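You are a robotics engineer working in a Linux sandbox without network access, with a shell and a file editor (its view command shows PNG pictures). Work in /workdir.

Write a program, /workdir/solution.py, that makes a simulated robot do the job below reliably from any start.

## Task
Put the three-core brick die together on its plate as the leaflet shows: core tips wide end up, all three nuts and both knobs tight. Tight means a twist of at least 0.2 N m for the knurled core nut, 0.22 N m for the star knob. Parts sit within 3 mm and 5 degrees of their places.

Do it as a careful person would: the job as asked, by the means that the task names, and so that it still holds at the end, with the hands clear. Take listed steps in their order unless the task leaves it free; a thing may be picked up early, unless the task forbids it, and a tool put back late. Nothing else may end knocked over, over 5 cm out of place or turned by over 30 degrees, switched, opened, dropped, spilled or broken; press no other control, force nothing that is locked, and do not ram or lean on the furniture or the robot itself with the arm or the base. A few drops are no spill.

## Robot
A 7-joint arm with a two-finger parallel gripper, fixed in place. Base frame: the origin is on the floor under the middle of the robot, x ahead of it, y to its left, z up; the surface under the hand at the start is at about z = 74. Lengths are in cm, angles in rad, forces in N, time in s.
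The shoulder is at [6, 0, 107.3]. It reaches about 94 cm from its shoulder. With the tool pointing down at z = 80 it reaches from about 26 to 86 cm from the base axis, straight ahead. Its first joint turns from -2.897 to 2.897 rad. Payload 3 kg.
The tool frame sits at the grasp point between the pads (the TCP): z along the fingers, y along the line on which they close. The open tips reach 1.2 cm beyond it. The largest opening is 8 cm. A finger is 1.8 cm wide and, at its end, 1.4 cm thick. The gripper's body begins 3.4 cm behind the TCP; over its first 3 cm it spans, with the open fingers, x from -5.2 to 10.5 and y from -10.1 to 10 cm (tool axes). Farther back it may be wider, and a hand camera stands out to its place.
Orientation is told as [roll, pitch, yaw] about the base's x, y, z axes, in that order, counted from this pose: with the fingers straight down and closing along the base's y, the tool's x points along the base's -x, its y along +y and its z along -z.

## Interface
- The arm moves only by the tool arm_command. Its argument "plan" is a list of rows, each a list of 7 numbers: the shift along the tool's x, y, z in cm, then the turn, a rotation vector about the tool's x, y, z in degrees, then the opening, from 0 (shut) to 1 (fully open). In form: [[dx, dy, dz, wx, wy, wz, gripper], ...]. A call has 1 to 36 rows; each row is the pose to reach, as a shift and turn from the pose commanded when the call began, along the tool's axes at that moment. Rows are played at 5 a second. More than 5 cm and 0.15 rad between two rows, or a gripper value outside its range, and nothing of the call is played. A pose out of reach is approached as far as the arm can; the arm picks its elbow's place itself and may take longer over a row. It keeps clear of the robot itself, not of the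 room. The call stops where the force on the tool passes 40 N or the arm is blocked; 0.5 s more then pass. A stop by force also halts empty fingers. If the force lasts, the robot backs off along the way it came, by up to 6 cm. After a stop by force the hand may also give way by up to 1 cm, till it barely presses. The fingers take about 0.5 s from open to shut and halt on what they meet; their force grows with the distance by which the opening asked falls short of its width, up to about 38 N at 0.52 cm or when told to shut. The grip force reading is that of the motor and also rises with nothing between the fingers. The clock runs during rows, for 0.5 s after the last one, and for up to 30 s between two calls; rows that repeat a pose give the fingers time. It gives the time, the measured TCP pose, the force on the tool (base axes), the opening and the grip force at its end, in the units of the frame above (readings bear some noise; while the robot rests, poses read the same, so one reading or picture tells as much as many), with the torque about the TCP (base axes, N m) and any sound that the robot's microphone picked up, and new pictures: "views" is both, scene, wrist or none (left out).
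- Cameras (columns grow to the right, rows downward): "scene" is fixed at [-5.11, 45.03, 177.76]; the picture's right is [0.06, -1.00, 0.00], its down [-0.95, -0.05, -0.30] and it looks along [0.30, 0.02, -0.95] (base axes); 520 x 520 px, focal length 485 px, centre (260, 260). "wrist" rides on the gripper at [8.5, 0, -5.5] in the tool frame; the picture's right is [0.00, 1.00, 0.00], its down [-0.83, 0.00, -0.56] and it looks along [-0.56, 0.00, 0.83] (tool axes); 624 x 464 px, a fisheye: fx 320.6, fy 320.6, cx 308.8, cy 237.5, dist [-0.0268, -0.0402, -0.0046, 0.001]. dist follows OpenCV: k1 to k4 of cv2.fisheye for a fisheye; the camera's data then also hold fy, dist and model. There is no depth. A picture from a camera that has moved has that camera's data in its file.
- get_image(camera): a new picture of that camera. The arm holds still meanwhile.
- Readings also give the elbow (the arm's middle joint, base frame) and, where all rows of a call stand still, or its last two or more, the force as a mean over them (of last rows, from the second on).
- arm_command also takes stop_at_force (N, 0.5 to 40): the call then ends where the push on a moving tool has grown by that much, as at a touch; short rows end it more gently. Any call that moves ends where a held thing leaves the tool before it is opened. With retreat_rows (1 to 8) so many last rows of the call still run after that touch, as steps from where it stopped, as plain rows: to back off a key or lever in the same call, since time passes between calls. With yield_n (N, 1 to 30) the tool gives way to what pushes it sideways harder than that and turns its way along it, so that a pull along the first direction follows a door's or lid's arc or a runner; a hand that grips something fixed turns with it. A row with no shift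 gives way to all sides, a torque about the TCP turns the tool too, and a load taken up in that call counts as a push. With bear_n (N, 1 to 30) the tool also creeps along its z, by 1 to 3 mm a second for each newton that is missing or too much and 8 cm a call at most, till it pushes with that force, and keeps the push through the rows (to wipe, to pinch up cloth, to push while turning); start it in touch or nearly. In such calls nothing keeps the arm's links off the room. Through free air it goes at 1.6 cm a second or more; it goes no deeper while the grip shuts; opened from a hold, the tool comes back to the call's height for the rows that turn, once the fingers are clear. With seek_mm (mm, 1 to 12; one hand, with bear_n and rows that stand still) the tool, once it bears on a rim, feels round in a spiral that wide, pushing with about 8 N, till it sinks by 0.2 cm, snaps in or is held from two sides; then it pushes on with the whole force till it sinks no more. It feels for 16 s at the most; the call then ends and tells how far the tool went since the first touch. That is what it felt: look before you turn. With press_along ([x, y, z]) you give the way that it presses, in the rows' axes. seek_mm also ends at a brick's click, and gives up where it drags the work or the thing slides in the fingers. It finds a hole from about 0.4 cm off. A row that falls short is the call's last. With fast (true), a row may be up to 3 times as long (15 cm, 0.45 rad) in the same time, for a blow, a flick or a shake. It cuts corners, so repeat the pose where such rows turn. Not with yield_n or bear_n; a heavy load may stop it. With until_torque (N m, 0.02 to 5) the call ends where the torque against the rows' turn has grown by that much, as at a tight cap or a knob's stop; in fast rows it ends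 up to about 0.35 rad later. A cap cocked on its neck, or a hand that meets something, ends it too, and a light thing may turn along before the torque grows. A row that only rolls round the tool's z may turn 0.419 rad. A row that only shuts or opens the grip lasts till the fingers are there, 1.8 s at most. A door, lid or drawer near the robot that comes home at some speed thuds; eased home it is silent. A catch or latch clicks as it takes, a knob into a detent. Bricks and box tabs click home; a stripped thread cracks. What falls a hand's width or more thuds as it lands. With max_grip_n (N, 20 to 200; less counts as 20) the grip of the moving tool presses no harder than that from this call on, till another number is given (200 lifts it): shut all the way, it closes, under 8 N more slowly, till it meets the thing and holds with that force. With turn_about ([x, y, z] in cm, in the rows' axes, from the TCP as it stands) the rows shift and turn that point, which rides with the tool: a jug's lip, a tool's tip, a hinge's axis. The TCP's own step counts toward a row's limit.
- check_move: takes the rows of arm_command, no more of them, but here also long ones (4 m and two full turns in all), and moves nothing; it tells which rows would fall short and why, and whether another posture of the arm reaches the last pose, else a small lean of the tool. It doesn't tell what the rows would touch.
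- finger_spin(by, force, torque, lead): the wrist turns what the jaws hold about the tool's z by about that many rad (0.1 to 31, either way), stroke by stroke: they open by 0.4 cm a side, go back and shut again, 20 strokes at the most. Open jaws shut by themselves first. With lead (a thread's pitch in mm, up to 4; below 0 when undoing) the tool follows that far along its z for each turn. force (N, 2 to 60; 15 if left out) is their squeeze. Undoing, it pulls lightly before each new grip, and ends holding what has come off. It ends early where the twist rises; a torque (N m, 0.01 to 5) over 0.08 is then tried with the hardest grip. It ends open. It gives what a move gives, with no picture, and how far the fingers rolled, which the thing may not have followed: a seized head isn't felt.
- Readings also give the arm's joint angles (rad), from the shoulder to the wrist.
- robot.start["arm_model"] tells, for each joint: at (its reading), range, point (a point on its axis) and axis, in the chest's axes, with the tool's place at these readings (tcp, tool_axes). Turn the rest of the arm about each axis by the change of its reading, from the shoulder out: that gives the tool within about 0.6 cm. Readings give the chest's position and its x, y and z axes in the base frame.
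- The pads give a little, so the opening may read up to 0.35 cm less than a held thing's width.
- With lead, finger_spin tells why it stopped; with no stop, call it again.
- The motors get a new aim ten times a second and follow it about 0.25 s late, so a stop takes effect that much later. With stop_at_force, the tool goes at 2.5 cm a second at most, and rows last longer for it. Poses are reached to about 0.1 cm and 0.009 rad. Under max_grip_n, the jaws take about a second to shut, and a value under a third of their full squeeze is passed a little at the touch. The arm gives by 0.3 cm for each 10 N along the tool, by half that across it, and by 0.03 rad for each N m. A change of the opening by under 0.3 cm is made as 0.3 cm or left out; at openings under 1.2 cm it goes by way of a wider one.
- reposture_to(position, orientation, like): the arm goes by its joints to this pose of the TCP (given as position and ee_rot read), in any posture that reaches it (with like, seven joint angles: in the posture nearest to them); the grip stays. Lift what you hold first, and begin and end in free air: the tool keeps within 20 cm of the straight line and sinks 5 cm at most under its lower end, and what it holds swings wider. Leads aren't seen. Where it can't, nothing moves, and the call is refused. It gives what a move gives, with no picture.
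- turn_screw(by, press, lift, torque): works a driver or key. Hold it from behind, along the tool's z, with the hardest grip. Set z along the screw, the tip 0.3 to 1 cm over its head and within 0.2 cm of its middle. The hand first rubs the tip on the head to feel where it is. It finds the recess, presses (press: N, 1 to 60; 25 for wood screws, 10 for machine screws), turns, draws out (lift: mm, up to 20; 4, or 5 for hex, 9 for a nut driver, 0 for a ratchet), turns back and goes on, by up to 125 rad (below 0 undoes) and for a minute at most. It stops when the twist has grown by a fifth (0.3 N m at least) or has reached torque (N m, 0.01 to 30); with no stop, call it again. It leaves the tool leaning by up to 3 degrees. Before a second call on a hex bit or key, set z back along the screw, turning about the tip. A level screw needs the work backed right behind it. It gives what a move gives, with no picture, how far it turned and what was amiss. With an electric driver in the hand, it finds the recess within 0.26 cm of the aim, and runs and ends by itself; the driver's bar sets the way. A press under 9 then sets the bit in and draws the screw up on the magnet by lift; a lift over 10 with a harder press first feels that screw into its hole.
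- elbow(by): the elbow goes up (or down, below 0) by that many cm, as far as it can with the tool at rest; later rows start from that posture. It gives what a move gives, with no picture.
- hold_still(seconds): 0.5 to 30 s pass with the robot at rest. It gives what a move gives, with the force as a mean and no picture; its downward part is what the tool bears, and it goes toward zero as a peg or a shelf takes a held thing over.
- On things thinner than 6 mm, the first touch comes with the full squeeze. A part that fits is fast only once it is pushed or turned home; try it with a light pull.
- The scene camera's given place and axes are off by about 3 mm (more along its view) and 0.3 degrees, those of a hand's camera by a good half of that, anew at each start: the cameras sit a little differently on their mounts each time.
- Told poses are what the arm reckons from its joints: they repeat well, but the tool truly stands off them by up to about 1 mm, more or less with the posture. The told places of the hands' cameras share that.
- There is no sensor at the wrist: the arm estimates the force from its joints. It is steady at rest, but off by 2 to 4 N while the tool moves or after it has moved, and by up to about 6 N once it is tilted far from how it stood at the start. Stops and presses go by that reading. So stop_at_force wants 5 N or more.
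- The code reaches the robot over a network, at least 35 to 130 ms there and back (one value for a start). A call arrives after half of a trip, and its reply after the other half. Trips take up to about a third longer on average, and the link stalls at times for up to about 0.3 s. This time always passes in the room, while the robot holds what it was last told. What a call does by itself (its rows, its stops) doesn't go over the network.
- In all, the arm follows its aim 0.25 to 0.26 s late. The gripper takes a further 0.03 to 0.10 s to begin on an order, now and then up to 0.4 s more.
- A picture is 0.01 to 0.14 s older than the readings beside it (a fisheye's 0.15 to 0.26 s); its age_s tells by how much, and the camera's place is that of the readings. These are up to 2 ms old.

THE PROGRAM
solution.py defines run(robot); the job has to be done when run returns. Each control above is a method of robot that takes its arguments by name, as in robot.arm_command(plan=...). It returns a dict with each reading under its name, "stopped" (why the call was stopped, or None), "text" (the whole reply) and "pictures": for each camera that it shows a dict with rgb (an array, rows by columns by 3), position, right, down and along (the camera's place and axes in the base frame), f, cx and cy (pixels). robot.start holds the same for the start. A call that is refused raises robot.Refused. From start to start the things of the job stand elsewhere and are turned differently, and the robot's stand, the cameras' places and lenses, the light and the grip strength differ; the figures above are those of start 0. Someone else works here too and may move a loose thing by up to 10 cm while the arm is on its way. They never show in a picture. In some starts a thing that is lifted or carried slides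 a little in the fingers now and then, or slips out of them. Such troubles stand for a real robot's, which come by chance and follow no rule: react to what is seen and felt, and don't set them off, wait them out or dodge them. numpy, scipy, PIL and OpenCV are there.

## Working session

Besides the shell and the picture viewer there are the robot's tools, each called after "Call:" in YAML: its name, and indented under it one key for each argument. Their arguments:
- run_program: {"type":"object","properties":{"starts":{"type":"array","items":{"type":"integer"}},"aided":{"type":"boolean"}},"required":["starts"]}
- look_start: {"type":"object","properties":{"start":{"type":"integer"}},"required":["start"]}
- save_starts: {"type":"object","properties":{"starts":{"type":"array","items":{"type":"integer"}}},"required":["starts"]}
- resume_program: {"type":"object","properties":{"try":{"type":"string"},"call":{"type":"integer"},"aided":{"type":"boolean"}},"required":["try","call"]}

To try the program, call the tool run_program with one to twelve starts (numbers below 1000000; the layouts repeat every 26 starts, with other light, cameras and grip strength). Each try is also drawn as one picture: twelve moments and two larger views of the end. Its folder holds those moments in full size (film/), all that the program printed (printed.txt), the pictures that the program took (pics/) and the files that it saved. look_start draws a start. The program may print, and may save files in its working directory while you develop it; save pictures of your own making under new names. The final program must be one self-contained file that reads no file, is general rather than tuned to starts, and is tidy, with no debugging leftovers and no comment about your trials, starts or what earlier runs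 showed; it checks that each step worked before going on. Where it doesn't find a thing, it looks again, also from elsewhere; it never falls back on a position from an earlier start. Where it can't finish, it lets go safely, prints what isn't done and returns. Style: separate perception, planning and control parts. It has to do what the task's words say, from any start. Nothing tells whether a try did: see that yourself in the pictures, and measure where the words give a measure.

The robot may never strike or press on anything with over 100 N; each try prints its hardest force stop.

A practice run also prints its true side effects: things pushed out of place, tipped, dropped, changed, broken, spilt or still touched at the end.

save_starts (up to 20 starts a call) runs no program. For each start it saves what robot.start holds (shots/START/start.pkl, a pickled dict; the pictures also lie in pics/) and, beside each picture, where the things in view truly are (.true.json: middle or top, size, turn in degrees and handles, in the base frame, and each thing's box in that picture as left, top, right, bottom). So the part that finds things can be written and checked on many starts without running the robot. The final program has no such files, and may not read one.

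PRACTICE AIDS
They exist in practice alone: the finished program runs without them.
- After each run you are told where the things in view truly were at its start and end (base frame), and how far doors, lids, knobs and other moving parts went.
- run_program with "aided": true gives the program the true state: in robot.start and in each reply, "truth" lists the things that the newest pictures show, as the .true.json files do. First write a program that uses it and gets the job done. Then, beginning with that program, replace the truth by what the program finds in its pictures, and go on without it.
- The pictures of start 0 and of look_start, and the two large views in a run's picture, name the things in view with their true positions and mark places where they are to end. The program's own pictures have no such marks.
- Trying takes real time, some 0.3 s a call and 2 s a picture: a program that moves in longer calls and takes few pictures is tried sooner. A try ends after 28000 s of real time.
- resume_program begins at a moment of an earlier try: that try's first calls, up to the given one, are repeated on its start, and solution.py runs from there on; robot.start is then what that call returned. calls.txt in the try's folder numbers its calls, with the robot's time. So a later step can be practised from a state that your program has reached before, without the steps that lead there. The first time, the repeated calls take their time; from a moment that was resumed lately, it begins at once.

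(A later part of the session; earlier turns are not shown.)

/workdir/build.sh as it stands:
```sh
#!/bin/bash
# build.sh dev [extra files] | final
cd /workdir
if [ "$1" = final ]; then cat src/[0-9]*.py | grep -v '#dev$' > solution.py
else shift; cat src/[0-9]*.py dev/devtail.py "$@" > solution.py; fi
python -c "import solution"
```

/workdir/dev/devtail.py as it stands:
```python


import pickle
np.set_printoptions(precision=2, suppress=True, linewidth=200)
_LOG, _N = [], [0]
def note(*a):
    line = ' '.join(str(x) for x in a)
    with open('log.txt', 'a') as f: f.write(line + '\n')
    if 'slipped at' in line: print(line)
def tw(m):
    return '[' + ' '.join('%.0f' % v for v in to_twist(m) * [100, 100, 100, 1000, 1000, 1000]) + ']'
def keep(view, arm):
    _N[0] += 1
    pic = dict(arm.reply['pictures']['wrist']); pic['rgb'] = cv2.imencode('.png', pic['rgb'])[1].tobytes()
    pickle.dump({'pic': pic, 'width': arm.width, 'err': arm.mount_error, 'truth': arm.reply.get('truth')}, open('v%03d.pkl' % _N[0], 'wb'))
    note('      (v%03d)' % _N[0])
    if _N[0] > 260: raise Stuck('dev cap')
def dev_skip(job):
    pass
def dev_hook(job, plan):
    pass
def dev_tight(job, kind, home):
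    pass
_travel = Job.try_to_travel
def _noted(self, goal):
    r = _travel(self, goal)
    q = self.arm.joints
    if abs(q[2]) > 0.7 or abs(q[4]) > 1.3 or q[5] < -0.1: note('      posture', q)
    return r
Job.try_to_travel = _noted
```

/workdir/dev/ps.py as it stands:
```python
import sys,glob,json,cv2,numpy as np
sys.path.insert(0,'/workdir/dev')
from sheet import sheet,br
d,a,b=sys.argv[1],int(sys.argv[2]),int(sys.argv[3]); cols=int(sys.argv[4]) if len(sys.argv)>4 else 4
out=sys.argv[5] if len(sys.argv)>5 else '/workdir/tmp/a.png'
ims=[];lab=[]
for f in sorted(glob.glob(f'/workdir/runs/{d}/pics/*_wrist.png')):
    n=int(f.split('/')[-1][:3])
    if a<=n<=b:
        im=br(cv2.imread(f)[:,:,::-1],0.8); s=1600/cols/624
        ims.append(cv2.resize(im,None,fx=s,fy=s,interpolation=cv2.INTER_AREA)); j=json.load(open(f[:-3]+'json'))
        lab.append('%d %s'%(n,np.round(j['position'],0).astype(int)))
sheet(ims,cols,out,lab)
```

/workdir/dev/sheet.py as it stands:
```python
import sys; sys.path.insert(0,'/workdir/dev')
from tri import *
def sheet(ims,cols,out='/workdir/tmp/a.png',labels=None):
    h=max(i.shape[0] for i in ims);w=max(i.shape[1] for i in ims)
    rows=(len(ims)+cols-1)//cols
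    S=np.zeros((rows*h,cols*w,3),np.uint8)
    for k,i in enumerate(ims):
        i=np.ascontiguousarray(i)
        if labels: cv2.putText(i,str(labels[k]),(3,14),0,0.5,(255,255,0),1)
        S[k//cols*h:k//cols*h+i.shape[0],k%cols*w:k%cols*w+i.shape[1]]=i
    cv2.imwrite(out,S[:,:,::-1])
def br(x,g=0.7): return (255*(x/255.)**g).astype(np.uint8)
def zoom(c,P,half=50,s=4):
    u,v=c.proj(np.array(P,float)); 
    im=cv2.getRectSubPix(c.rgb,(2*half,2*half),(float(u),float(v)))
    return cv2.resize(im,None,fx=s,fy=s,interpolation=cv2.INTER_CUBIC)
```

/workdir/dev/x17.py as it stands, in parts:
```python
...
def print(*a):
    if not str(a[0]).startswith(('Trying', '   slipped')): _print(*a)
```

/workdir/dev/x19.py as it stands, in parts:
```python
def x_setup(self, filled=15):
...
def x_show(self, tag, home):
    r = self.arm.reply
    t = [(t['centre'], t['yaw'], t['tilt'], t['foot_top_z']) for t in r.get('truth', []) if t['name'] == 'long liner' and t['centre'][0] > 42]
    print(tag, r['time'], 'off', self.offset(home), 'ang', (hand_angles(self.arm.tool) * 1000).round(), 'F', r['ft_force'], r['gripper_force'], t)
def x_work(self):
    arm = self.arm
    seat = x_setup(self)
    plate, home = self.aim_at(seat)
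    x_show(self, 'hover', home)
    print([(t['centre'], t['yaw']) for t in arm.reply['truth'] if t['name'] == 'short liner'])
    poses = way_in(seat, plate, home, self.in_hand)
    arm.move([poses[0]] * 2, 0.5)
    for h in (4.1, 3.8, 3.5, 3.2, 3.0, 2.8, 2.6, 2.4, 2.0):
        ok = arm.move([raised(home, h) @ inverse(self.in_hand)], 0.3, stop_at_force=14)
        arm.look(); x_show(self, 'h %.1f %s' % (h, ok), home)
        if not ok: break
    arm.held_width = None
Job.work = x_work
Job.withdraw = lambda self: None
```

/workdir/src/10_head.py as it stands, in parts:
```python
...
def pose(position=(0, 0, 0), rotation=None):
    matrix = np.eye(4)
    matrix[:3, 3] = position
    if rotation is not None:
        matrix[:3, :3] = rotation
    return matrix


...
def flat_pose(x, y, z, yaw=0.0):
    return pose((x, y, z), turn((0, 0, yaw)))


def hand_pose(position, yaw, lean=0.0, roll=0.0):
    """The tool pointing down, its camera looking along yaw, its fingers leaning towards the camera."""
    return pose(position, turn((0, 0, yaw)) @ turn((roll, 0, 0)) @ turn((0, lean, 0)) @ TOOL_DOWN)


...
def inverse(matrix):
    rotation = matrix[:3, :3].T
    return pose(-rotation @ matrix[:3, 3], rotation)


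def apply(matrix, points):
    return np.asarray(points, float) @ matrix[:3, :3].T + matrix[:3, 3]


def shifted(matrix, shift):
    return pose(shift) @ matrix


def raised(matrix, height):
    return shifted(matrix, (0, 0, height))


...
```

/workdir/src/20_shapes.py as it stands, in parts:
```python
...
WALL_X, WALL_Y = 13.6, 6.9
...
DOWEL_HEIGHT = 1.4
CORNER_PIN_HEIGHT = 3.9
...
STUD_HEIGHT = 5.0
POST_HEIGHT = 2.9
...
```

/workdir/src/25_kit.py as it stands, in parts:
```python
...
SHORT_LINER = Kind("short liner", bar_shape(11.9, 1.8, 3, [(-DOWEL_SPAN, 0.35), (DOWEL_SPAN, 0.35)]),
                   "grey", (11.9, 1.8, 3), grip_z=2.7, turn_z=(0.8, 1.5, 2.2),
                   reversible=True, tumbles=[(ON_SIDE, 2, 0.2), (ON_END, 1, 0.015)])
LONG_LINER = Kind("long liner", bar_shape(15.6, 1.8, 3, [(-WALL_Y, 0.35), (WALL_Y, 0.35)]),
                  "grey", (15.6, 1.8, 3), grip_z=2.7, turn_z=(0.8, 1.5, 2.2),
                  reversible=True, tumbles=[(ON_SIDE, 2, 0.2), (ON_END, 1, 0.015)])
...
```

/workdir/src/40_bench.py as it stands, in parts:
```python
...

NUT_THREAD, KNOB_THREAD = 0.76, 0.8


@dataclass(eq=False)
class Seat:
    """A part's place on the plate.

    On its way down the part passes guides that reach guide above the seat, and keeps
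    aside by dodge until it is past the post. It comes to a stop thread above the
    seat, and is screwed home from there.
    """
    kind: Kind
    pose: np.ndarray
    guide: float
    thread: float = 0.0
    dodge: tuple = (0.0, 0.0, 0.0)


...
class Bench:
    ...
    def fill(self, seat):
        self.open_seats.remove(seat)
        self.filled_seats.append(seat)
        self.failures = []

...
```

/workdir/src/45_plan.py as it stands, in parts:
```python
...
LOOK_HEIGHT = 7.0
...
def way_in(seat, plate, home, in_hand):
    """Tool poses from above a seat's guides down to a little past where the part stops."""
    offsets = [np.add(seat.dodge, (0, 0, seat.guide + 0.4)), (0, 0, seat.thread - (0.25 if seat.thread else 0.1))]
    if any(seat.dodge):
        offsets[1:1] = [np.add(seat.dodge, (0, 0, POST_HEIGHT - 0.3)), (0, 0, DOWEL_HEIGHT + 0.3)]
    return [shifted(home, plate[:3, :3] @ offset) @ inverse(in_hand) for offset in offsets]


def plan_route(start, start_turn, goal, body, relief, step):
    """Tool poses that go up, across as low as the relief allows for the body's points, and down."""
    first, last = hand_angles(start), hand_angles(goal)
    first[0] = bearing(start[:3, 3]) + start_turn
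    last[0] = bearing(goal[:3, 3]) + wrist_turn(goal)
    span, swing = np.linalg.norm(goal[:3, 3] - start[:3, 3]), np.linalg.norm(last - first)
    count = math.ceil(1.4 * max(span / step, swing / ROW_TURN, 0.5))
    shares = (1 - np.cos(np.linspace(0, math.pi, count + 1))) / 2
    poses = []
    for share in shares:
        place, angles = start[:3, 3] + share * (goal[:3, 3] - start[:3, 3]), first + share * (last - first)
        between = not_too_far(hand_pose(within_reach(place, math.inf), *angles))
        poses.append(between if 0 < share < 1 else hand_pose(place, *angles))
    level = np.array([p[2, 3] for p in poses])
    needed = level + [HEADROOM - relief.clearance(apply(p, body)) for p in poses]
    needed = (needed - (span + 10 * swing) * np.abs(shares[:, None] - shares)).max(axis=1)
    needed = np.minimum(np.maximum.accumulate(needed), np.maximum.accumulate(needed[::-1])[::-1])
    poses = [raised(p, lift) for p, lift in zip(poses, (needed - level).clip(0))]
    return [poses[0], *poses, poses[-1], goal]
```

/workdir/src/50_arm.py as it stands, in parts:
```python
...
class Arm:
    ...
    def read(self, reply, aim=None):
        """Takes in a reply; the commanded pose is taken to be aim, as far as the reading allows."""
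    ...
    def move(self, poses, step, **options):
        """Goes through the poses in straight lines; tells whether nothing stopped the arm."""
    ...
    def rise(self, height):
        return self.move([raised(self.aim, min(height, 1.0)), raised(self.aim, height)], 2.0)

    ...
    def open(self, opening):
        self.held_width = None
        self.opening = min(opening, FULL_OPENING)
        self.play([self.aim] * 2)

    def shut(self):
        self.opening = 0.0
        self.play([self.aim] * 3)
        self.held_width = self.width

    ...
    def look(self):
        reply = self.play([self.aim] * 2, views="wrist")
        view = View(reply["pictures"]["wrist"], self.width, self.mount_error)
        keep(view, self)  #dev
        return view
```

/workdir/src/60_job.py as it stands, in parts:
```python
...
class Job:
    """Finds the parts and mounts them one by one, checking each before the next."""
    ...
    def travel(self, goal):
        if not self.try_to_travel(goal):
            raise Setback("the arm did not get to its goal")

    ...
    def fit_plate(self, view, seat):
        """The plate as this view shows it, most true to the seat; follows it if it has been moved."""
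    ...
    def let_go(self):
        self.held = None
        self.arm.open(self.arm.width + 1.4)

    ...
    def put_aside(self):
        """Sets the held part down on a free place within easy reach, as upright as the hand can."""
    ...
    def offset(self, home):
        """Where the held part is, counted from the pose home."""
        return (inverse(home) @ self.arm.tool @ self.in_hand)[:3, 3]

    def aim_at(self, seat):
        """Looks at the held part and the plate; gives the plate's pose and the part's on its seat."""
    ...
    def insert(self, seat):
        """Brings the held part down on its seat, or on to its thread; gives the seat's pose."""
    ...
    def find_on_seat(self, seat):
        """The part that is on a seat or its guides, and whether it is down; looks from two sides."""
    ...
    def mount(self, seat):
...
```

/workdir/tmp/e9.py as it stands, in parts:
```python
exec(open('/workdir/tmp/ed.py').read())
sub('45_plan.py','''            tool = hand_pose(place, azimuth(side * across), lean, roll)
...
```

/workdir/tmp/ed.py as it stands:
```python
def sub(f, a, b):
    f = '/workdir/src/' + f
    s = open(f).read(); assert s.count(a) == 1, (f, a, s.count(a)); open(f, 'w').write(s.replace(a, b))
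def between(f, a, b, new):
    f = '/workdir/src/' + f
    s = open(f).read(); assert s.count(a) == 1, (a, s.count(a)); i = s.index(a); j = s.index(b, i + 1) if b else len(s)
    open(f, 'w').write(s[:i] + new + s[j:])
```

Call:
resume_program:
  try: "036_start266"
  call: 369
  aided: true

```text
start 266: the program ran to its end; ended at 1611 s after 20 calls; force stops 0; side effects: die end0 is still touched; picture: runs/037_start266/film.png
truly, at the start (base frame, cm): core bridge middle [29.6, 34.8, 77.1], turned -50.0 degrees; core sleeve middle [56.5, 14.4, 74.9], turned -151.0 degrees; core tip middle [53.0, 17.7, 75.1], turned -59.0 degrees; core sleeve middle [80.7, 19.8, 74.9], turned 50.0 degrees; core tip middle [50.7, 25.5, 75.1], turned -42.0 degrees; core sleeve middle [41.3, 18.8, 74.9], turned -72.0 degrees; core tip middle [65.9, 35.8, 75.1], turned -151.0 degrees; short liner middle [21.7, 83.1, 75.5], turned -161.0 degrees; short liner middle [18.0, 62.5, 75.5], turned 119.0 degrees; short liner middle [20.3, 69.1, 75.5], turned -42.0 degrees; short liner middle [26.9, 72.9, 75.5], turned -26.0 degrees; long liner middle [7.6, 52.3, 75.5], turned -39.0 degrees; clamp bar middle [12.9, 37.7, 74.5], turned -50.0 degrees; long liner middle [8.3, 58.6, 75.5], turned -51.0 degrees; clamp bar middle [25.5, 32.5, 74.5], turned -45.0 degrees; knurled core nut middle [59.4, 4.8, 74.6], turned -54.0 degrees
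truly, at the end (base frame, cm): core bridge middle [37.9, 45.1, 78.0], turned -45.0 degrees; core sleeve middle [37.9, 45.1, 77.0], turned -109.0 degrees; core tip middle [32.9, 50.2, 79.0], turned -67.0 degrees; core sleeve middle [43.0, 40.0, 77.0], turned 48.0 degrees; core tip middle [37.9, 45.1, 79.0], turned -33.0 degrees; core sleeve middle [32.9, 50.2, 77.0], turned -74.0 degrees; core tip middle [43.0, 40.0, 79.0], turned -157.0 degrees; short liner middle [47.6, 45.2, 77.7], turned 135.0 degrees; short liner middle [28.4, 45.0, 77.7], turned 135.0 degrees; short liner middle [37.8, 35.4, 77.7], turned -45.0 degrees; short liner middle [38.1, 54.7, 77.7], turned -45.0 degrees; long liner middle [47.5, 35.4, 80.3], turned -135.0 degrees; clamp bar middle [12.9, 37.7, 74.5], turned -50.0 degrees; long liner middle [28.4, 54.7, 77.7], turned -135.0 degrees; knurled core nut middle [32.9, 50.2, 80.8], turned -69.0 degrees; knurled core nut middle [43.0, 40.0, 80.8], turned 30.0 degrees
hover 1591.2 off [ 0.16 -0.01  4.94] ang [794.   2.   0.] F [-0.7, 0.2, -7.3] 23.0 [([47.6, 35.5, 82.7], -135.0, 0, [81.2, 84.2])]
[([47.6, 45.2, 77.7], 135.0), ([28.4, 45.0, 77.7], 135.0), ([37.8, 35.4, 77.7], -45.0), ([38.1, 54.7, 77.7], -45.0)]
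h 4.1 True 1594.8 off [-0.01  0.01  4.09] ang [789.  -3.   0.] F [-0.4, 1.5, -5.1] 23.2 [([47.5, 35.4, 81.9], -135.0, 0, [80.4, 83.4])]
h 3.8 True 1596.9 off [ 0.02 -0.02  3.82] ang [789.  -3.   0.] F [-0.3, -0.5, -4.7] 22.9 [([47.5, 35.4, 81.6], -135.0, 0, [80.1, 83.2])]
h 3.5 True 1598.8 off [ 0.01 -0.01  3.55] ang [789.  -3.   0.] F [-0.6, 0.3, -4.9] 23.2 [([47.5, 35.4, 81.3], -135.0, 0, [79.8, 82.9])]
h 3.2 True 1600.6 off [ 0.03 -0.01  3.22] ang [789.  -3.   0.] F [-1.4, -0.7, -5.9] 23.5 [([47.5, 35.4, 81.0], -135.0, 0, [79.4, 82.5])]
h 3.0 True 1602.5 off [ 0.05 -0.    3.02] ang [789.  -3.   0.] F [-0.7, 0.8, -5.6] 22.9 [([47.5, 35.4, 80.8], -135.0, 0, [79.2, 82.3])]
h 2.8 True 1604.3 off [ 0.04 -0.01  2.88] ang [789.  -5.   0.] F [-0.6, 0.6, -5.1] 23.3 [([47.5, 35.4, 80.7], -135.0, 0, [79.1, 82.2])]
h 2.6 True 1606.4 off [ 0.   -0.02  2.75] ang [789.  -9.   0.] F [-1.6, 0.0, -2.5] 23.0 [([47.5, 35.4, 80.5], -135.0, 2, [78.8, 82.2])]
h 2.4 True 1608.5 off [-0.04  0.02  2.55] ang [787.  -7.   2.] F [-0.9, -0.1, 1.6] 22.9 [([47.5, 35.4, 80.3], -135.0, 4, [78.3, 82.3])]
h 2.0 True 1610.5 off [-0.04  0.02  2.54] ang [787.  -5.   4.] F [-3.6, -2.4, 11.6] 23.0 [([47.5, 35.4, 80.3], -135.0, 4, [78.3, 82.3])]
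The die is assembled.
```

```bash
cd /workdir && ls runs | tail -3 && cat dev/x19.py | head -5 && grep -n "dodge" -r src
```

```text
036_start281
036_start283
037_start266

def x_setup(self, filled=15):
    arm = self.arm
    P = from_twist(np.array([37.964, 45.095, 73.974, 0, 0, -0.779]))
    arm.mount_error = np.array([-0.107, 0.177, -0.389, -0.002, 0, 0])
src/40_bench.py:13:    aside by dodge until it is past the post. It comes to a stop thread above the
src/40_bench.py:20:    dodge: tuple = (0.0, 0.0, 0.0)
src/40_bench.py:32:    seats += [Seat(SHORT_LINER, flat_pose(s * LINER_X, t * WALL_Y, z), STUD_HEIGHT, dodge=(0.2 * s, 0, 0))
src/45_plan.py:382:    offsets = [np.add(seat.dodge, (0, 0, seat.guide + 0.4)), (0, 0, seat.thread - (0.25 if seat.thread else 0.1))]
src/45_plan.py:383:    if any(seat.dodge):
src/45_plan.py:384:        offsets[1:1] = [np.add(seat.dodge, (0, 0, POST_HEIGHT - 0.3)), (0, 0, DOWEL_HEIGHT + 0.3)]
```

```bash
cd /workdir && python - <<'P'
exec(open('/workdir/tmp/ed.py').read())
sub('40_bench.py','''    On its way down the part passes guides that reach guide above the seat, and keeps
    aside by dodge until it is past the post. It comes to a stop thread above the
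    seat, and is screwed home from there.
''','''    On its way down the part passes guides that reach guide above the seat. It comes
    to a stop thread above the seat, and is screwed home from there. A part that has
    to keep clear of its neighbours goes by the offsets in detour, along the plate
    and up from the seat.
''')
sub('40_bench.py','''    dodge: tuple = (0.0, 0.0, 0.0)
''','''    detour: tuple = ()
''')
sub('40_bench.py','''NUT_THREAD, KNOB_THREAD = 0.76, 0.8
''','''NUT_THREAD, KNOB_THREAD = 0.76, 0.8
PAST_POST = np.array([(0.2, STUD_HEIGHT + 0.4), (0.2, POST_HEIGHT - 0.3), (0, DOWEL_HEIGHT + 0.3),
                      (0, DOWEL_HEIGHT - 0.6), (-0.08, 0.2), (-0.08, -0.1)])
PAST_SHORT_LINERS = np.array([(0, CORNER_PIN_HEIGHT + 0.4), (0, CORNER_PIN_HEIGHT - 0.3), (0.14, 3.3),
                              (0.14, 2.5), (0, 1.9), (0, -0.1)])
''')
sub('40_bench.py','''STUD_HEIGHT, dodge=(0.2 * s, 0, 0))
              for t in sides for s in sides]
    seats += [Seat(LONG_LINER, flat_pose(s * WALL_X, 0, z, math.pi / 2), CORNER_PIN_HEIGHT) for s in sides]
''','''STUD_HEIGHT, 0, PAST_POST * (s, 1))
              for t in sides for s in sides]
    seats += [Seat(LONG_LINER, flat_pose(s * WALL_X, 0, z, math.pi / 2), CORNER_PIN_HEIGHT, 0,
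                   PAST_SHORT_LINERS * (s, 1)) for s in sides]
''')
between('45_plan.py','''    offsets = [np.add(seat.dodge''','''def plan_route''','''    straight = [(0, seat.guide + 0.4), (0, seat.thread - (0.25 if seat.thread else 0.1))]
    return [shifted(home, plate[:3, :3] @ (x, 0, z)) @ inverse(in_hand)
            for x, z in (seat.detour if len(seat.detour) else straight)]


''')
P
python - <<'P'
s=open('/workdir/dev/x19.py').read()
i=s.index('def x_work')
s=s[:i]+'''def x_work(self):
    arm = self.arm
    seat = x_setup(self)
    plate, home = self.aim_at(seat)
    x_show(self, 'hover', home)
    for bias in (0, -0.06, 0.06, -0.1, 0.1):
        h = shifted(home, plate[:3, :3] @ (bias, 0, 0))
        poses = way_in(seat, plate, h, self.in_hand)
        arm.move([poses[0]] * 2, 0.5)
        ok = arm.move(poses[1:], 0.3, stop_at_force=14)
        x_show(self, 'bias %.2f %s' % (bias, ok), home)
        print('  ', arm.reply['stopped'])
        arm.look(); x_show(self, '   look', home)
        if self.offset(home)[2] > 0.3: break
        arm.move([raised(home, 5.1) @ inverse(self.in_hand)], 0.3)
        plate, home = self.aim_at(seat)
        x_show(self, '   up', home)
    arm.held_width = None
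Job.work = x_work
Job.withdraw = lambda self: None
'''
open('/workdir/dev/x20.py','w').write(s)
P
./build.sh dev dev/x20.py
```

```text
(no output)
```

Call:
resume_program:
  try: "036_start266"
  call: 369
  aided: true

```text
start 266: the program ran to its end; ended at 1653 s after 26 calls; force stops 0; side effects: die end0 is still touched; picture: runs/038_start266/film.png
truly, at the start (base frame, cm): core bridge middle [29.6, 34.8, 77.1], turned -50.0 degrees; core sleeve middle [56.5, 14.4, 74.9], turned -151.0 degrees; core tip middle [53.0, 17.7, 75.1], turned -59.0 degrees; core sleeve middle [80.7, 19.8, 74.9], turned 50.0 degrees; core tip middle [50.7, 25.5, 75.1], turned -42.0 degrees; core sleeve middle [41.3, 18.8, 74.9], turned -72.0 degrees; core tip middle [65.9, 35.8, 75.1], turned -151.0 degrees; short liner middle [21.7, 83.1, 75.5], turned -161.0 degrees; short liner middle [18.0, 62.5, 75.5], turned 119.0 degrees; short liner middle [20.3, 69.1, 75.5], turned -42.0 degrees; short liner middle [26.9, 72.9, 75.5], turned -26.0 degrees; long liner middle [7.6, 52.3, 75.5], turned -39.0 degrees; clamp bar middle [12.9, 37.7, 74.5], turned -50.0 degrees; long liner middle [8.3, 58.6, 75.5], turned -51.0 degrees; clamp bar middle [25.5, 32.5, 74.5], turned -45.0 degrees; knurled core nut middle [59.4, 4.8, 74.6], turned -54.0 degrees
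truly, at the end (base frame, cm): core bridge middle [37.9, 45.1, 78.0], turned -45.0 degrees; core sleeve middle [37.9, 45.1, 77.0], turned -109.0 degrees; core tip middle [32.9, 50.2, 79.0], turned -67.0 degrees; core sleeve middle [43.0, 40.0, 77.0], turned 48.0 degrees; core tip middle [37.9, 45.1, 79.0], turned -33.0 degrees; core sleeve middle [32.9, 50.2, 77.0], turned -74.0 degrees; core tip middle [43.0, 40.0, 79.0], turned -157.0 degrees; short liner middle [47.6, 45.2, 77.7], turned 135.0 degrees; short liner middle [28.4, 45.0, 77.7], turned 135.0 degrees; short liner middle [37.8, 35.4, 77.7], turned -45.0 degrees; short liner middle [38.1, 54.7, 77.7], turned -45.0 degrees; long liner middle [47.6, 35.4, 82.8], turned -135.0 degrees; clamp bar middle [12.9, 37.7, 74.5], turned -50.0 degrees; long liner middle [28.4, 54.7, 77.7], turned -135.0 degrees; clamp bar middle [27.0, 26.4, 74.5], turned -44.0 degrees; knurled core nut middle [32.9, 50.2, 80.8], turned -69.0 degrees
hover 1591.2 off [ 0.16 -0.01  4.93] ang [794.   2.   0.] F [-0.7, 0.2, -7.3] 23.0 [([47.6, 35.5, 82.7], -135.0, 0, [81.2, 84.2])]
bias 0.00 True 1597.2 off [ 0.03 -0.07 -0.09] ang [787.  -5.   0.] F [0.2, 2.0, -5.9] 23.0 [([47.6, 35.4, 77.7], -135.0, 0, [76.2, 79.2])]
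   None
   look 1598.2 off [ 0.02 -0.07 -0.08] ang [787.  -5.   0.] F [0.0, 1.8, -6.1] 22.9 [([47.5, 35.4, 77.7], -135.0, 0, [76.2, 79.2])]
   up 1603.4 off [0.02 0.03 5.17] ang [787.  -5.   0.] F [-1.9, 1.1, -8.3] 23.1 [([47.5, 35.4, 82.9], -135.0, 0, [81.4, 84.5])]
bias -0.06 True 1609.5 off [ 0.02  0.04 -0.09] ang [787.  -5.   0.] F [1.1, 1.4, -5.5] 22.9 [([47.5, 35.4, 77.7], -135.0, 0, [76.2, 79.2])]
   None
   look 1610.6 off [ 0.02  0.04 -0.09] ang [787.  -5.   0.] F [-0.3, 0.8, -4.4] 23.2 [([47.5, 35.4, 77.7], -135.0, 0, [76.2, 79.2])]
   up 1615.8 off [-0.01 -0.07  5.1 ] ang [787.  -5.   0.] F [-0.4, 0.8, -6.6] 22.1 [([47.5, 35.4, 82.9], -135.0, 0, [81.4, 84.4])]
bias 0.06 True 1622.0 off [ 0.02 -0.11 -0.07] ang [787.  -5.   0.] F [-1.7, 0.0, -6.0] 23.0 [([47.6, 35.3, 77.7], -135.0, 0, [76.2, 79.2])]
   None
   look 1623.0 off [ 0.03 -0.1  -0.06] ang [787.  -5.   0.] F [-1.7, -0.5, -6.0] 23.1 [([47.6, 35.4, 77.7], -135.0, 0, [76.2, 79.2])]
   up 1628.2 off [ 0.   -0.06  5.12] ang [787.  -5.   0.] F [-1.5, 0.7, -7.7] 23.0 [([47.5, 35.4, 82.9], -135.0, 0, [81.4, 84.4])]
bias -0.10 True 1634.2 off [ 0.04  0.02 -0.07] ang [785.  -5.   0.] F [3.3, -3.0, -5.3] 23.3 [([47.5, 35.4, 77.7], -135.0, 0, [76.2, 79.2])]
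   None
   look 1635.2 off [ 0.03  0.03 -0.08] ang [785.  -5.   0.] F [2.2, -2.5, -4.4] 22.9 [([47.5, 35.4, 77.7], -135.0, 0, [76.2, 79.2])]
   up 1640.5 off [-0.    0.02  5.16] ang [787.  -5.   0.] F [0.9, 1.0, -6.5] 23.2 [([47.5, 35.4, 82.9], -135.0, 0, [81.4, 84.4])]
bias 0.10 True 1646.4 off [-0.01 -0.08 -0.03] ang [787.  -5.   0.] F [0.1, 1.5, -6.2] 23.3 [([47.6, 35.4, 77.7], -135.0, 0, [76.2, 79.2])]
   None
   look 1647.4 off [-0.01 -0.08 -0.03] ang [787.  -5.   0.] F [-0.2, 1.1, -6.2] 23.3 [([47.6, 35.3, 77.7], -135.0, 0, [76.2, 79.2])]
   up 1652.7 off [ 0.03 -0.08  5.09] ang [787.  -5.   0.] F [-0.9, 0.3, -7.9] 22.9 [([47.6, 35.4, 82.8], -135.0, 0, [81.3, 84.3])]
The die is assembled.
```

```bash
cd /workdir && python - <<'P'
s=open('/workdir/dev/x19.py').read()
i=s.index('def x_work')
s=s[:i]+'''def x_work(self):
    arm = self.arm
    seat = x_setup(self); b = self.bench
    plate, home = self.aim_at(seat)
    b.table = apply(b.plate.pose, [(-35, -25, 0), (35, -25, 0), (35, 15, 0), (-35, 15, 0)])[:, :2].astype(np.float32)
    self.put_aside()
    short = b.filled_seats[13]
    print(short.kind.name, short.pose[:3, 3])
    b.filled_seats.remove(short); b.open_seats.insert(0, short)
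    ih = inverse(hand_pose((0, 0, 2.7), math.pi))
    for rep in range(2):
        tool = b.plate.pose @ short.pose @ inverse(ih)
        arm.opening = 4.0
        self.travel(raised(tool, 7)); pl = self.fit_plate(arm.look(), short)
        tool = pl @ short.pose @ inverse(ih)
        arm.move([raised(tool, 5), tool], 0.5); arm.shut()
        self.held, self.in_hand = SHORT_LINER, ih
        arm.move([raised(tool, 6.5)], 0.3)
        h = self.insert(short)
        print('short', self.offset(h), arm.reply['ft_force'], arm.reply['stopped'])
        self.let_go(); arm.rise(LOOK_HEIGHT)
        print(self.find_on_seat(short)[1], [(t['centre'], t['yaw']) for t in arm.reply['truth'] if t['name'] == 'short liner'])
    b.fill(short)
    seat.detour = ()
    self.mount(seat)
Job.work = x_work
Job.withdraw = lambda self: None
'''
open('/workdir/dev/x21.py','w').write(s)
P
./build.sh dev dev/x21.py; for s in 269 264 268; do ls runs/036_start$s/pics/*wrist.png | awk -F/ '{print $4}' | cut -c1-3 | tr '\n' ' '; echo; done
```

```text
000 003 005 008 010 013 016 019 022 025 028 031 035 039 045 048 052 057 064 066 070 074 080 082 086 091 096 100 102 106 111 119 121 125 128 134 136 139 143 150 153 158 163 165 169 173 204 206 209 214 241 243 246 251 277 279 282 287 292 294 297 299 301 304 310 313 316 320 325 327 330 337 339 342 345 351 354 357 363 365 368 371 378 381 385 392 395 401 403 406 409 416 419 425 427 430 433 439 442 447 452 455 458 461 466 468 471 476 481 483 486 489 494 496 499 503 508 510 514 518 545 547 550 554 580 
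000 002 005 008 010 013 016 019 022 025 028 031 035 039 045 048 052 057 063 066 069 075 081 083 087 090 096 099 102 104 107 110 115 121 123 127 131 137 139 143 147 153 155 159 163 191 193 196 201 227 229 233 236 262 264 267 271 276 278 281 285 290 293 296 299 304 306 309 312 319 322 328 330 333 337 343 345 348 352 357 359 362 367 372 374 377 380 385 387 394 398 404 406 409 415 417 425 428 432 437 439 442 446 472 474 477 481 507 
000 002 005 008 010 013 016 019 022 025 028 032 037 043 046 050 055 061 064 067 071 079 081 085 089 097 099 103 108 116 118 122 126 135 137 140 145 150 153 156 158 160 164 168 197 199 203 207 237 239 242 246 277 279 283 286 291 293 296 300 306 308 311 315 320 322 325 330 335 337 340 344 349 351 355 359 366 368 377 380 384 389 391 399 402 409 412 416 421 423 426 430 462 464 467 471 499 
```

Call:
resume_program:
  try: "036_start266"
  call: 369
  aided: true

```text
start 266: the program ran to its end; ended at 1698 s after 46 calls; force stops 0; side effects: none; picture: runs/039_start266/film.png
truly, at the start (base frame, cm): core bridge middle [29.6, 34.8, 77.1], turned -50.0 degrees; core sleeve middle [56.5, 14.4, 74.9], turned -151.0 degrees; core tip middle [53.0, 17.7, 75.1], turned -59.0 degrees; core sleeve middle [80.7, 19.8, 74.9], turned 50.0 degrees; core tip middle [50.7, 25.5, 75.1], turned -42.0 degrees; core sleeve middle [41.3, 18.8, 74.9], turned -72.0 degrees; core tip middle [65.9, 35.8, 75.1], turned -151.0 degrees; short liner middle [21.7, 83.1, 75.5], turned -161.0 degrees; short liner middle [18.0, 62.5, 75.5], turned 119.0 degrees; short liner middle [20.3, 69.1, 75.5], turned -42.0 degrees; short liner middle [26.9, 72.9, 75.5], turned -26.0 degrees; long liner middle [7.6, 52.3, 75.5], turned -39.0 degrees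; clamp bar middle [12.9, 37.7, 74.5], turned -50.0 degrees; long liner middle [8.3, 58.6, 75.5], turned -51.0 degrees; clamp bar middle [25.5, 32.5, 74.5], turned -45.0 degrees; knurled core nut middle [59.4, 4.8, 74.6], turned -54.0 degrees
truly, at the end (base frame, cm): core bridge middle [37.9, 45.1, 78.0], turned -45.0 degrees; core sleeve middle [37.9, 45.1, 77.0], turned -109.0 degrees; core tip middle [32.9, 50.2, 79.0], turned -67.0 degrees; core sleeve middle [43.0, 40.0, 77.0], turned 48.0 degrees; core tip middle [37.9, 45.1, 79.0], turned -33.0 degrees; core sleeve middle [32.9, 50.2, 77.0], turned -74.0 degrees; core tip middle [43.0, 40.0, 79.0], turned -157.0 degrees; short liner middle [47.6, 45.2, 77.7], turned 135.0 degrees; short liner middle [28.4, 45.0, 77.7], turned 135.0 degrees; short liner middle [37.8, 35.4, 77.7], turned -45.0 degrees; short liner middle [38.1, 54.7, 77.7], turned -45.0 degrees; long liner middle [47.6, 35.4, 77.7], turned -135.0 degrees; clamp bar middle [12.9, 37.7, 74.5], turned -50.0 degrees; long liner middle [28.4, 54.7, 77.7], turned -135.0 degrees; clamp bar middle [27.0, 26.4, 74.5], turned -44.0 degrees; knurled core nut middle [32.9, 50.2, 80.8], turned -69.0 degrees
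short liner [6.67 6.9  2.2 ]
short [-0.09  0.03 -0.06] [0.5, -1.1, -3.2] None
True [([47.6, 45.3, 77.7], 135.0), ([28.4, 45.0, 77.7], 135.0), ([37.8, 35.4, 77.7], -45.0), ([38.1, 54.7, 77.7], -45.0)]
short [-0.04  0.07 -0.04] [0.0, 1.7, -3.3] None
True [([47.6, 45.2, 77.7], 135.0), ([28.4, 45.0, 77.7], 135.0), ([37.8, 35.4, 77.7], -45.0), ([38.1, 54.7, 77.7], -45.0)]
The die is assembled.
```

```bash
cd /workdir && cat runs/039_start266/log.txt | cut -c1-150 | grep -v "(v0"; python dev/ps.py 036_start269 289 445 7 tmp/a.png
```

```text
      in hand long liner firm 0.67 [-0 1 -0 0 -1 0]
      plate 0.75 1008 [-12 6 3 -0 -3 -1]
   aside [53.64 29.59 75.5 ] rest 0 turn 0.09 [0. 0.] Landing(lean=np.float64(0.0), height=np.float64(2.7048765780838506), regrips=np.int64(0), cost=n
      in hand long liner firm 0.65 [-0 0 0 0 -0 -0]
   aside [53.63 29.54 75.5 ] rest 0 turn 0.09 [0. 0.] Landing(lean=np.float64(0.0), height=np.float64(2.709090381381189), regrips=np.int64(0), cost=np
      put -0.08
      plate 0.81 1241 [9 -7 7 -1 -3 -2]
      in hand short liner firm 0.48 [-1 0 1 1 1 1]
      SLID 0.48>0.83 [-1 1 16 0 -1 -1]
      plate 0.83 970 [8 -7 7 1 -2 -2]
      down -0.06 [0.5, -1.1, -3.2] [-0.09  0.03 -0.06]
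      plate 0.82 1243 [7 -8 9 -0 -2 -2]
      sits 1.00 99 [-7 4 -7 -1 -0 -1]
      plate 0.81 1234 [8 -8 7 -0 -2 -3]
      in hand short liner firm 0.55 [-1 -1 0 1 1 -2]
      SLID 0.55>0.88 [-8 1 11 0 -2 -1]
      plate 0.84 973 [10 -8 7 0 -2 -2]
      down -0.04 [0.0, 1.7, -3.3] [-0.04  0.07 -0.04]
      plate 0.81 1236 [8 -8 5 0 -2 -2]
      sits 0.98 108 [1 5 -9 -1 -0 3]
   Grip [53.63 29.54 75.5 ] rest 0 r 56 turn 0.09 [0. 0.] open 4.0 regrips 0 cost 0.7
      seen (1.02, 0, array([-0.07, -0.03, -0.02]))
      at part 0.88 0.79 [1 -0 -3 -0 0 1]
      width 1.8 1.8
      in hand long liner firm 0.71 [-0 1 -0 0 1 1]
      plate 0.72 1014 [-11 8 2 -0 -2 0]
      stopped: row 9: the force on the tool changed by as much as was asked; th [47.49, 35.41, 81.49] [-0.7, 1.9, -5.4] 1.8
      down 2.53 [-1.3, 1.3, -5.8] [-0.04 -0.04  2.53]
      stopped: row 3: it sank and bears again, or is held from two sides; the c [47.62, 35.48, 78.87] [-0.3, -0.2, -5.1] 1.8
      felt -0.09 [-0.3, -0.2, -5.1] [ 0.16 -0.09 -0.09]
      plate 0.71 1377 [-14 6 5 -0 -1 -2]
      sits 0.91 81 [9 -3 -9 0 0 -1]
```

View /workdir/tmp/a.png

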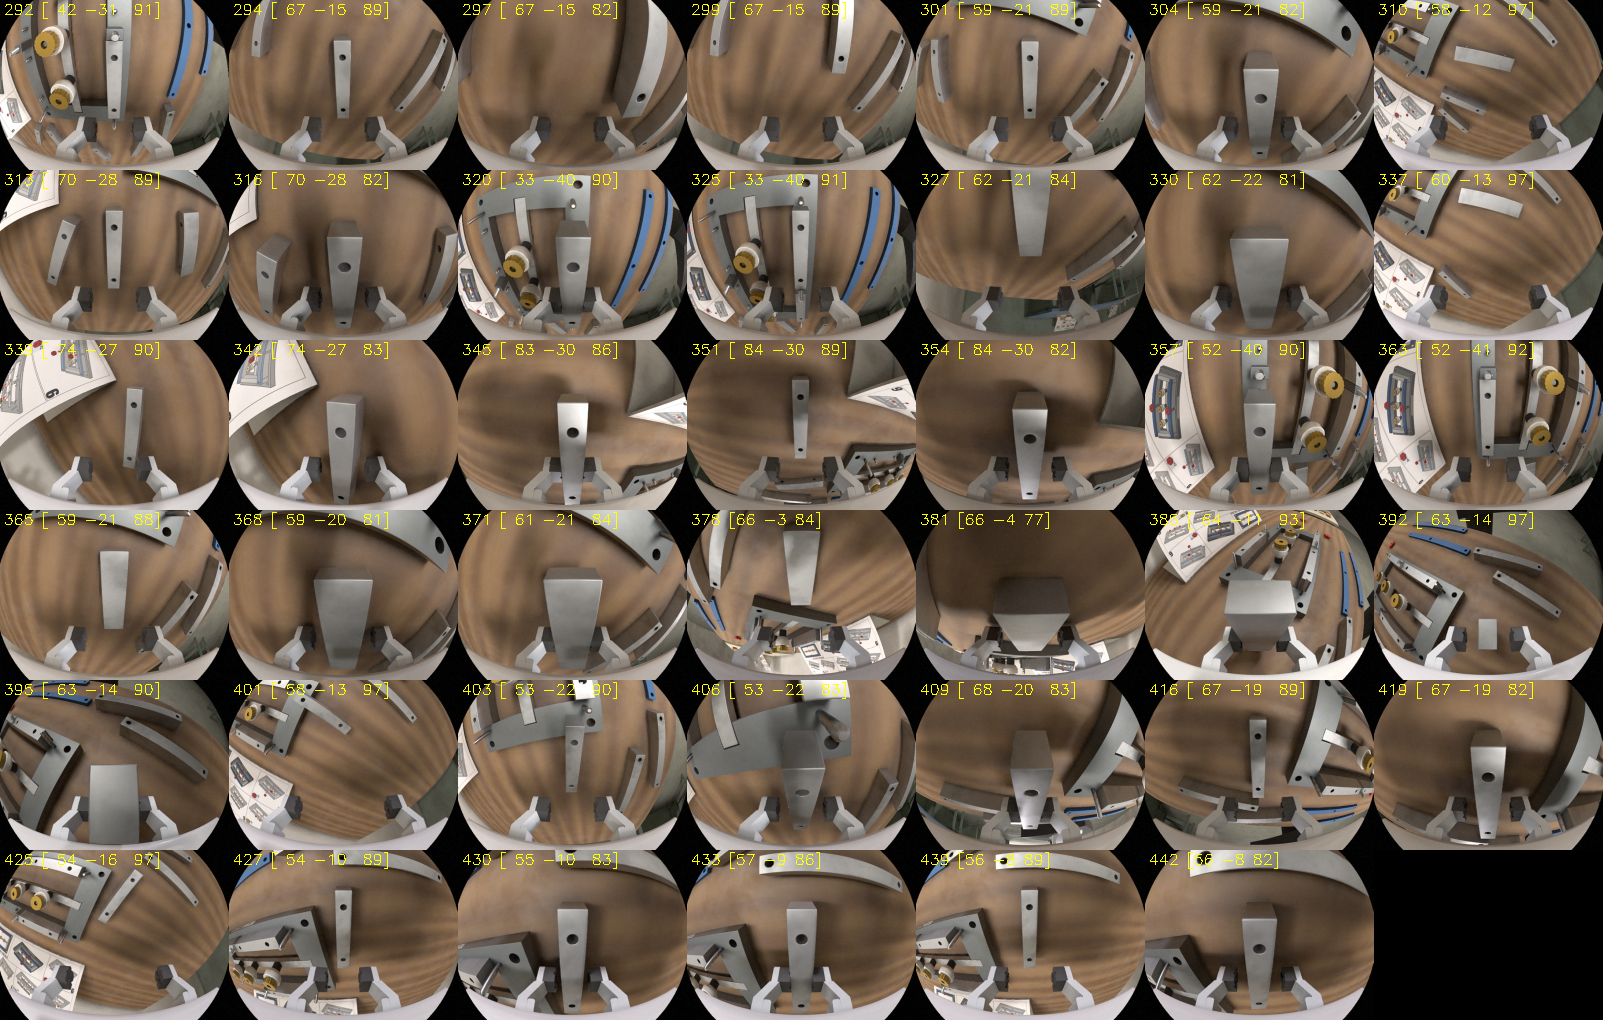

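```bash
cd /workdir && python dev/ps.py 036_start264 304 437 7 tmp/a.png; python dev/ps.py 036_start268 25 168 7 tmp/b.png; awk '{d=$2-p; p=$2; printf "%s:%.1f ",$1,d}' runs/036_start268/calls.txt | cut -c1-4200
```

```text
1:3.3 2:0.9 3:3.5 4:0.9 5:4.6 6:0.9 7:3.4 8:0.9 9:3.6 10:1.0 11:3.6 12:0.9 13:5.2 14:0.9 15:10.9 16:1.0 17:7.5 18:0.9 19:7.7 20:0.9 21:4.2 22:2.8 23:0.9 24:1.5 25:6.0 26:0.9 27:1.9 28:1.7 29:1.0 30:1.3 31:1.0 32:4.2 33:0.9 34:2.5 35:2.5 36:1.0 37:1.4 38:7.8 39:3.3 40:1.0 41:1.2 42:4.4 43:0.9 44:1.5 45:1.0 46:3.3 47:1.0 48:1.6 49:2.6 50:0.9 51:1.4 52:6.2 53:0.9 54:1.3 55:4.6 56:0.9 57:1.0 58:1.5 59:1.0 60:4.5 61:0.9 62:2.1 63:2.5 64:1.0 65:1.4 66:6.3 67:1.0 68:1.2 69:2.8 70:0.9 71:8.9 72:1.2 73:1.3 74:0.9 75:3.7 76:0.9 77:2.0 78:2.6 79:0.9 80:1.4 81:7.8 82:2.1 83:1.0 84:1.3 85:2.9 86:0.9 87:8.3 88:1.1 89:1.6 90:0.9 91:4.6 92:0.9 93:2.1 94:2.6 95:0.9 96:1.4 97:7.8 98:0.7 99:1.0 100:1.3 101:2.8 102:1.0 103:7.4 104:1.2 105:1.3 106:1.0 107:5.1 108:1.0 109:1.6 110:2.6 111:0.9 112:1.4 113:7.8 114:2.5 115:1.0 116:1.2 117:3.2 118:1.2 119:1.5 120:1.0 121:3.7 122:0.9 123:1.8 124:2.8 125:0.9 126:1.5 127:0.9 128:3.4 129:0.9 130:1.7 131:2.6 132:1.0 133:1.3 134:7.8 135:2.6 136:0.9 137:1.3 138:1.2 139:63.0 140:4.3 141:1.4 142:5.3 143:1.2 144:2.3 145:62.1 146:4.4 147:1.3 148:7.4 149:1.1 150:2.4 151:11.0 152:1.2 153:1.3 154:4.2 155:1.2 156:1.3 157:1.4 158:1.0 159:1.1 160:0.8 161:1.5 162:1.0 163:5.8 164:1.0 165:1.6 166:2.8 167:0.9 168:1.4 169:7.8 170:3.6 171:0.9 172:1.3 173:1.4 174:0.9 175:61.5 176:4.3 177:1.4 178:5.3 179:1.2 180:2.3 181:61.2 182:4.3 183:1.4 184:6.1 185:1.2 186:2.3 187:11.4 188:1.1 189:1.6 190:1.8 191:1.1 192:0.9 193:1.4 194:2.3 195:1.2 196:1.0 197:1.5 198:1.0 199:5.7 200:0.9 201:1.7 202:2.5 203:1.0 204:1.4 205:7.8 206:3.3 207:1.0 208:1.3 209:1.4 210:1.0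 211:62.5 212:4.4 213:1.3 214:7.4 215:1.1 216:2.4 217:62.9 218:4.4 219:1.3 220:1.9 221:1.1 222:0.9 223:1.4 224:7.4 225:1.1 226:2.3 227:1.4 228:0.9 229:1.1 230:0.8 231:1.3 232:4.1 233:1.2 234:1.5 235:1.6 236:0.9 237:5.4 238:1.0 239:3.4 240:2.6 241:0.9 242:1.4 243:7.4 244:1.0 245:1.3 246:4.6 247:1.1 248:1.4 249:0.9 250:4.7 251:1.0 252:3.3 253:2.7 254:1.0 255:1.4 256:7.7 257:4.8 258:0.9 259:1.7 260:4.5 261:1.6 262:1.4 263:0.9 264:6.4 265:0.9 266:2.6 267:2.7 268:0.9 269:1.5 270:7.7 271:2.0 272:0.9 273:1.7 274:4.7 275:1.2 276:1.3 277:1.0 278:3.9 279:0.9 280:2.0 281:2.5 282:1.0 283:1.4 284:7.8 285:3.1 286:1.0 287:1.6 288:4.7 289:1.2 290:1.3 291:1.0 292:6.2 293:1.0 294:2.3 295:2.7 296:1.0 297:1.4 298:7.8 299:1.1 300:1.0 301:1.6 302:3.5 303:1.2 304:1.5 305:1.0 306:4.7 307:0.9 308:1.8 309:2.8 310:0.9 311:1.4 312:7.8 313:6.7 314:1.0 315:1.6 316:2.4 317:1.0 318:9.0 319:1.6 320:1.5 321:1.0 322:5.3 323:0.9 324:2.1 325:2.6 326:7.7 327:3.2 328:0.7 329:1.6 330:5.4 331:1.0 332:1.7 333:2.7 334:1.0 335:1.4 336:7.8 337:0.7 338:1.0 339:1.4 340:2.3 341:1.6 342:1.3 343:1.0 344:5.6 345:1.0 346:1.8 347:2.6 348:7.7 349:3.2 350:0.7 351:1.7 352:5.0 353:1.0 354:5.3 355:1.0 356:1.7 357:2.5 358:3.0 359:0.7 360:1.7 361:5.0 362:0.9 363:1.5 364:2.8 365:0.9 366:1.4 367:7.8 368:2.3 369:1.0 370:1.3 371:2.4 372:1.1 373:1.4 374:1.0 375:5.0 376:1.0 377:1.5 378:2.6 379:0.9 380:1.4 381:7.8 382:2.1 383:1.0 384:1.7 385:1.3 386:1.0 387:63.7 388:4.7 389:1.4 390:2.5 391:1.1 392:1.2 393:1.3 394:5.4 395:1.1 396:2.4 397:1.3 398:5.8 399:1.1 400:2.5 401:71.9 402:1.6 403:1.3 404:1.3 405:1.2 406:0.7 407:1.4 408:1.9 409:1.1 410:1.0 411:1.3 412:1.0 413:5.5 414:1.0 415:1.6 416:2.5 417:1.0 418:1.4 419:7.8 420:4.5 421:1.0 422:1.6 423:1.1 424:64.6 425:4.4 426:1.3 427:5.3 428:1.2 429:2.3 430:57.5 431:2.0 432:2.1 433:6.1 434:2.1 435:3.1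 436:26.3 437:1.9 438:1.4 439:1.2 440:1.2 441:0.8 442:1.3 443:1.1 444:1.2 445:0.7 446:1.6 447:0.9 448:1.9 
```

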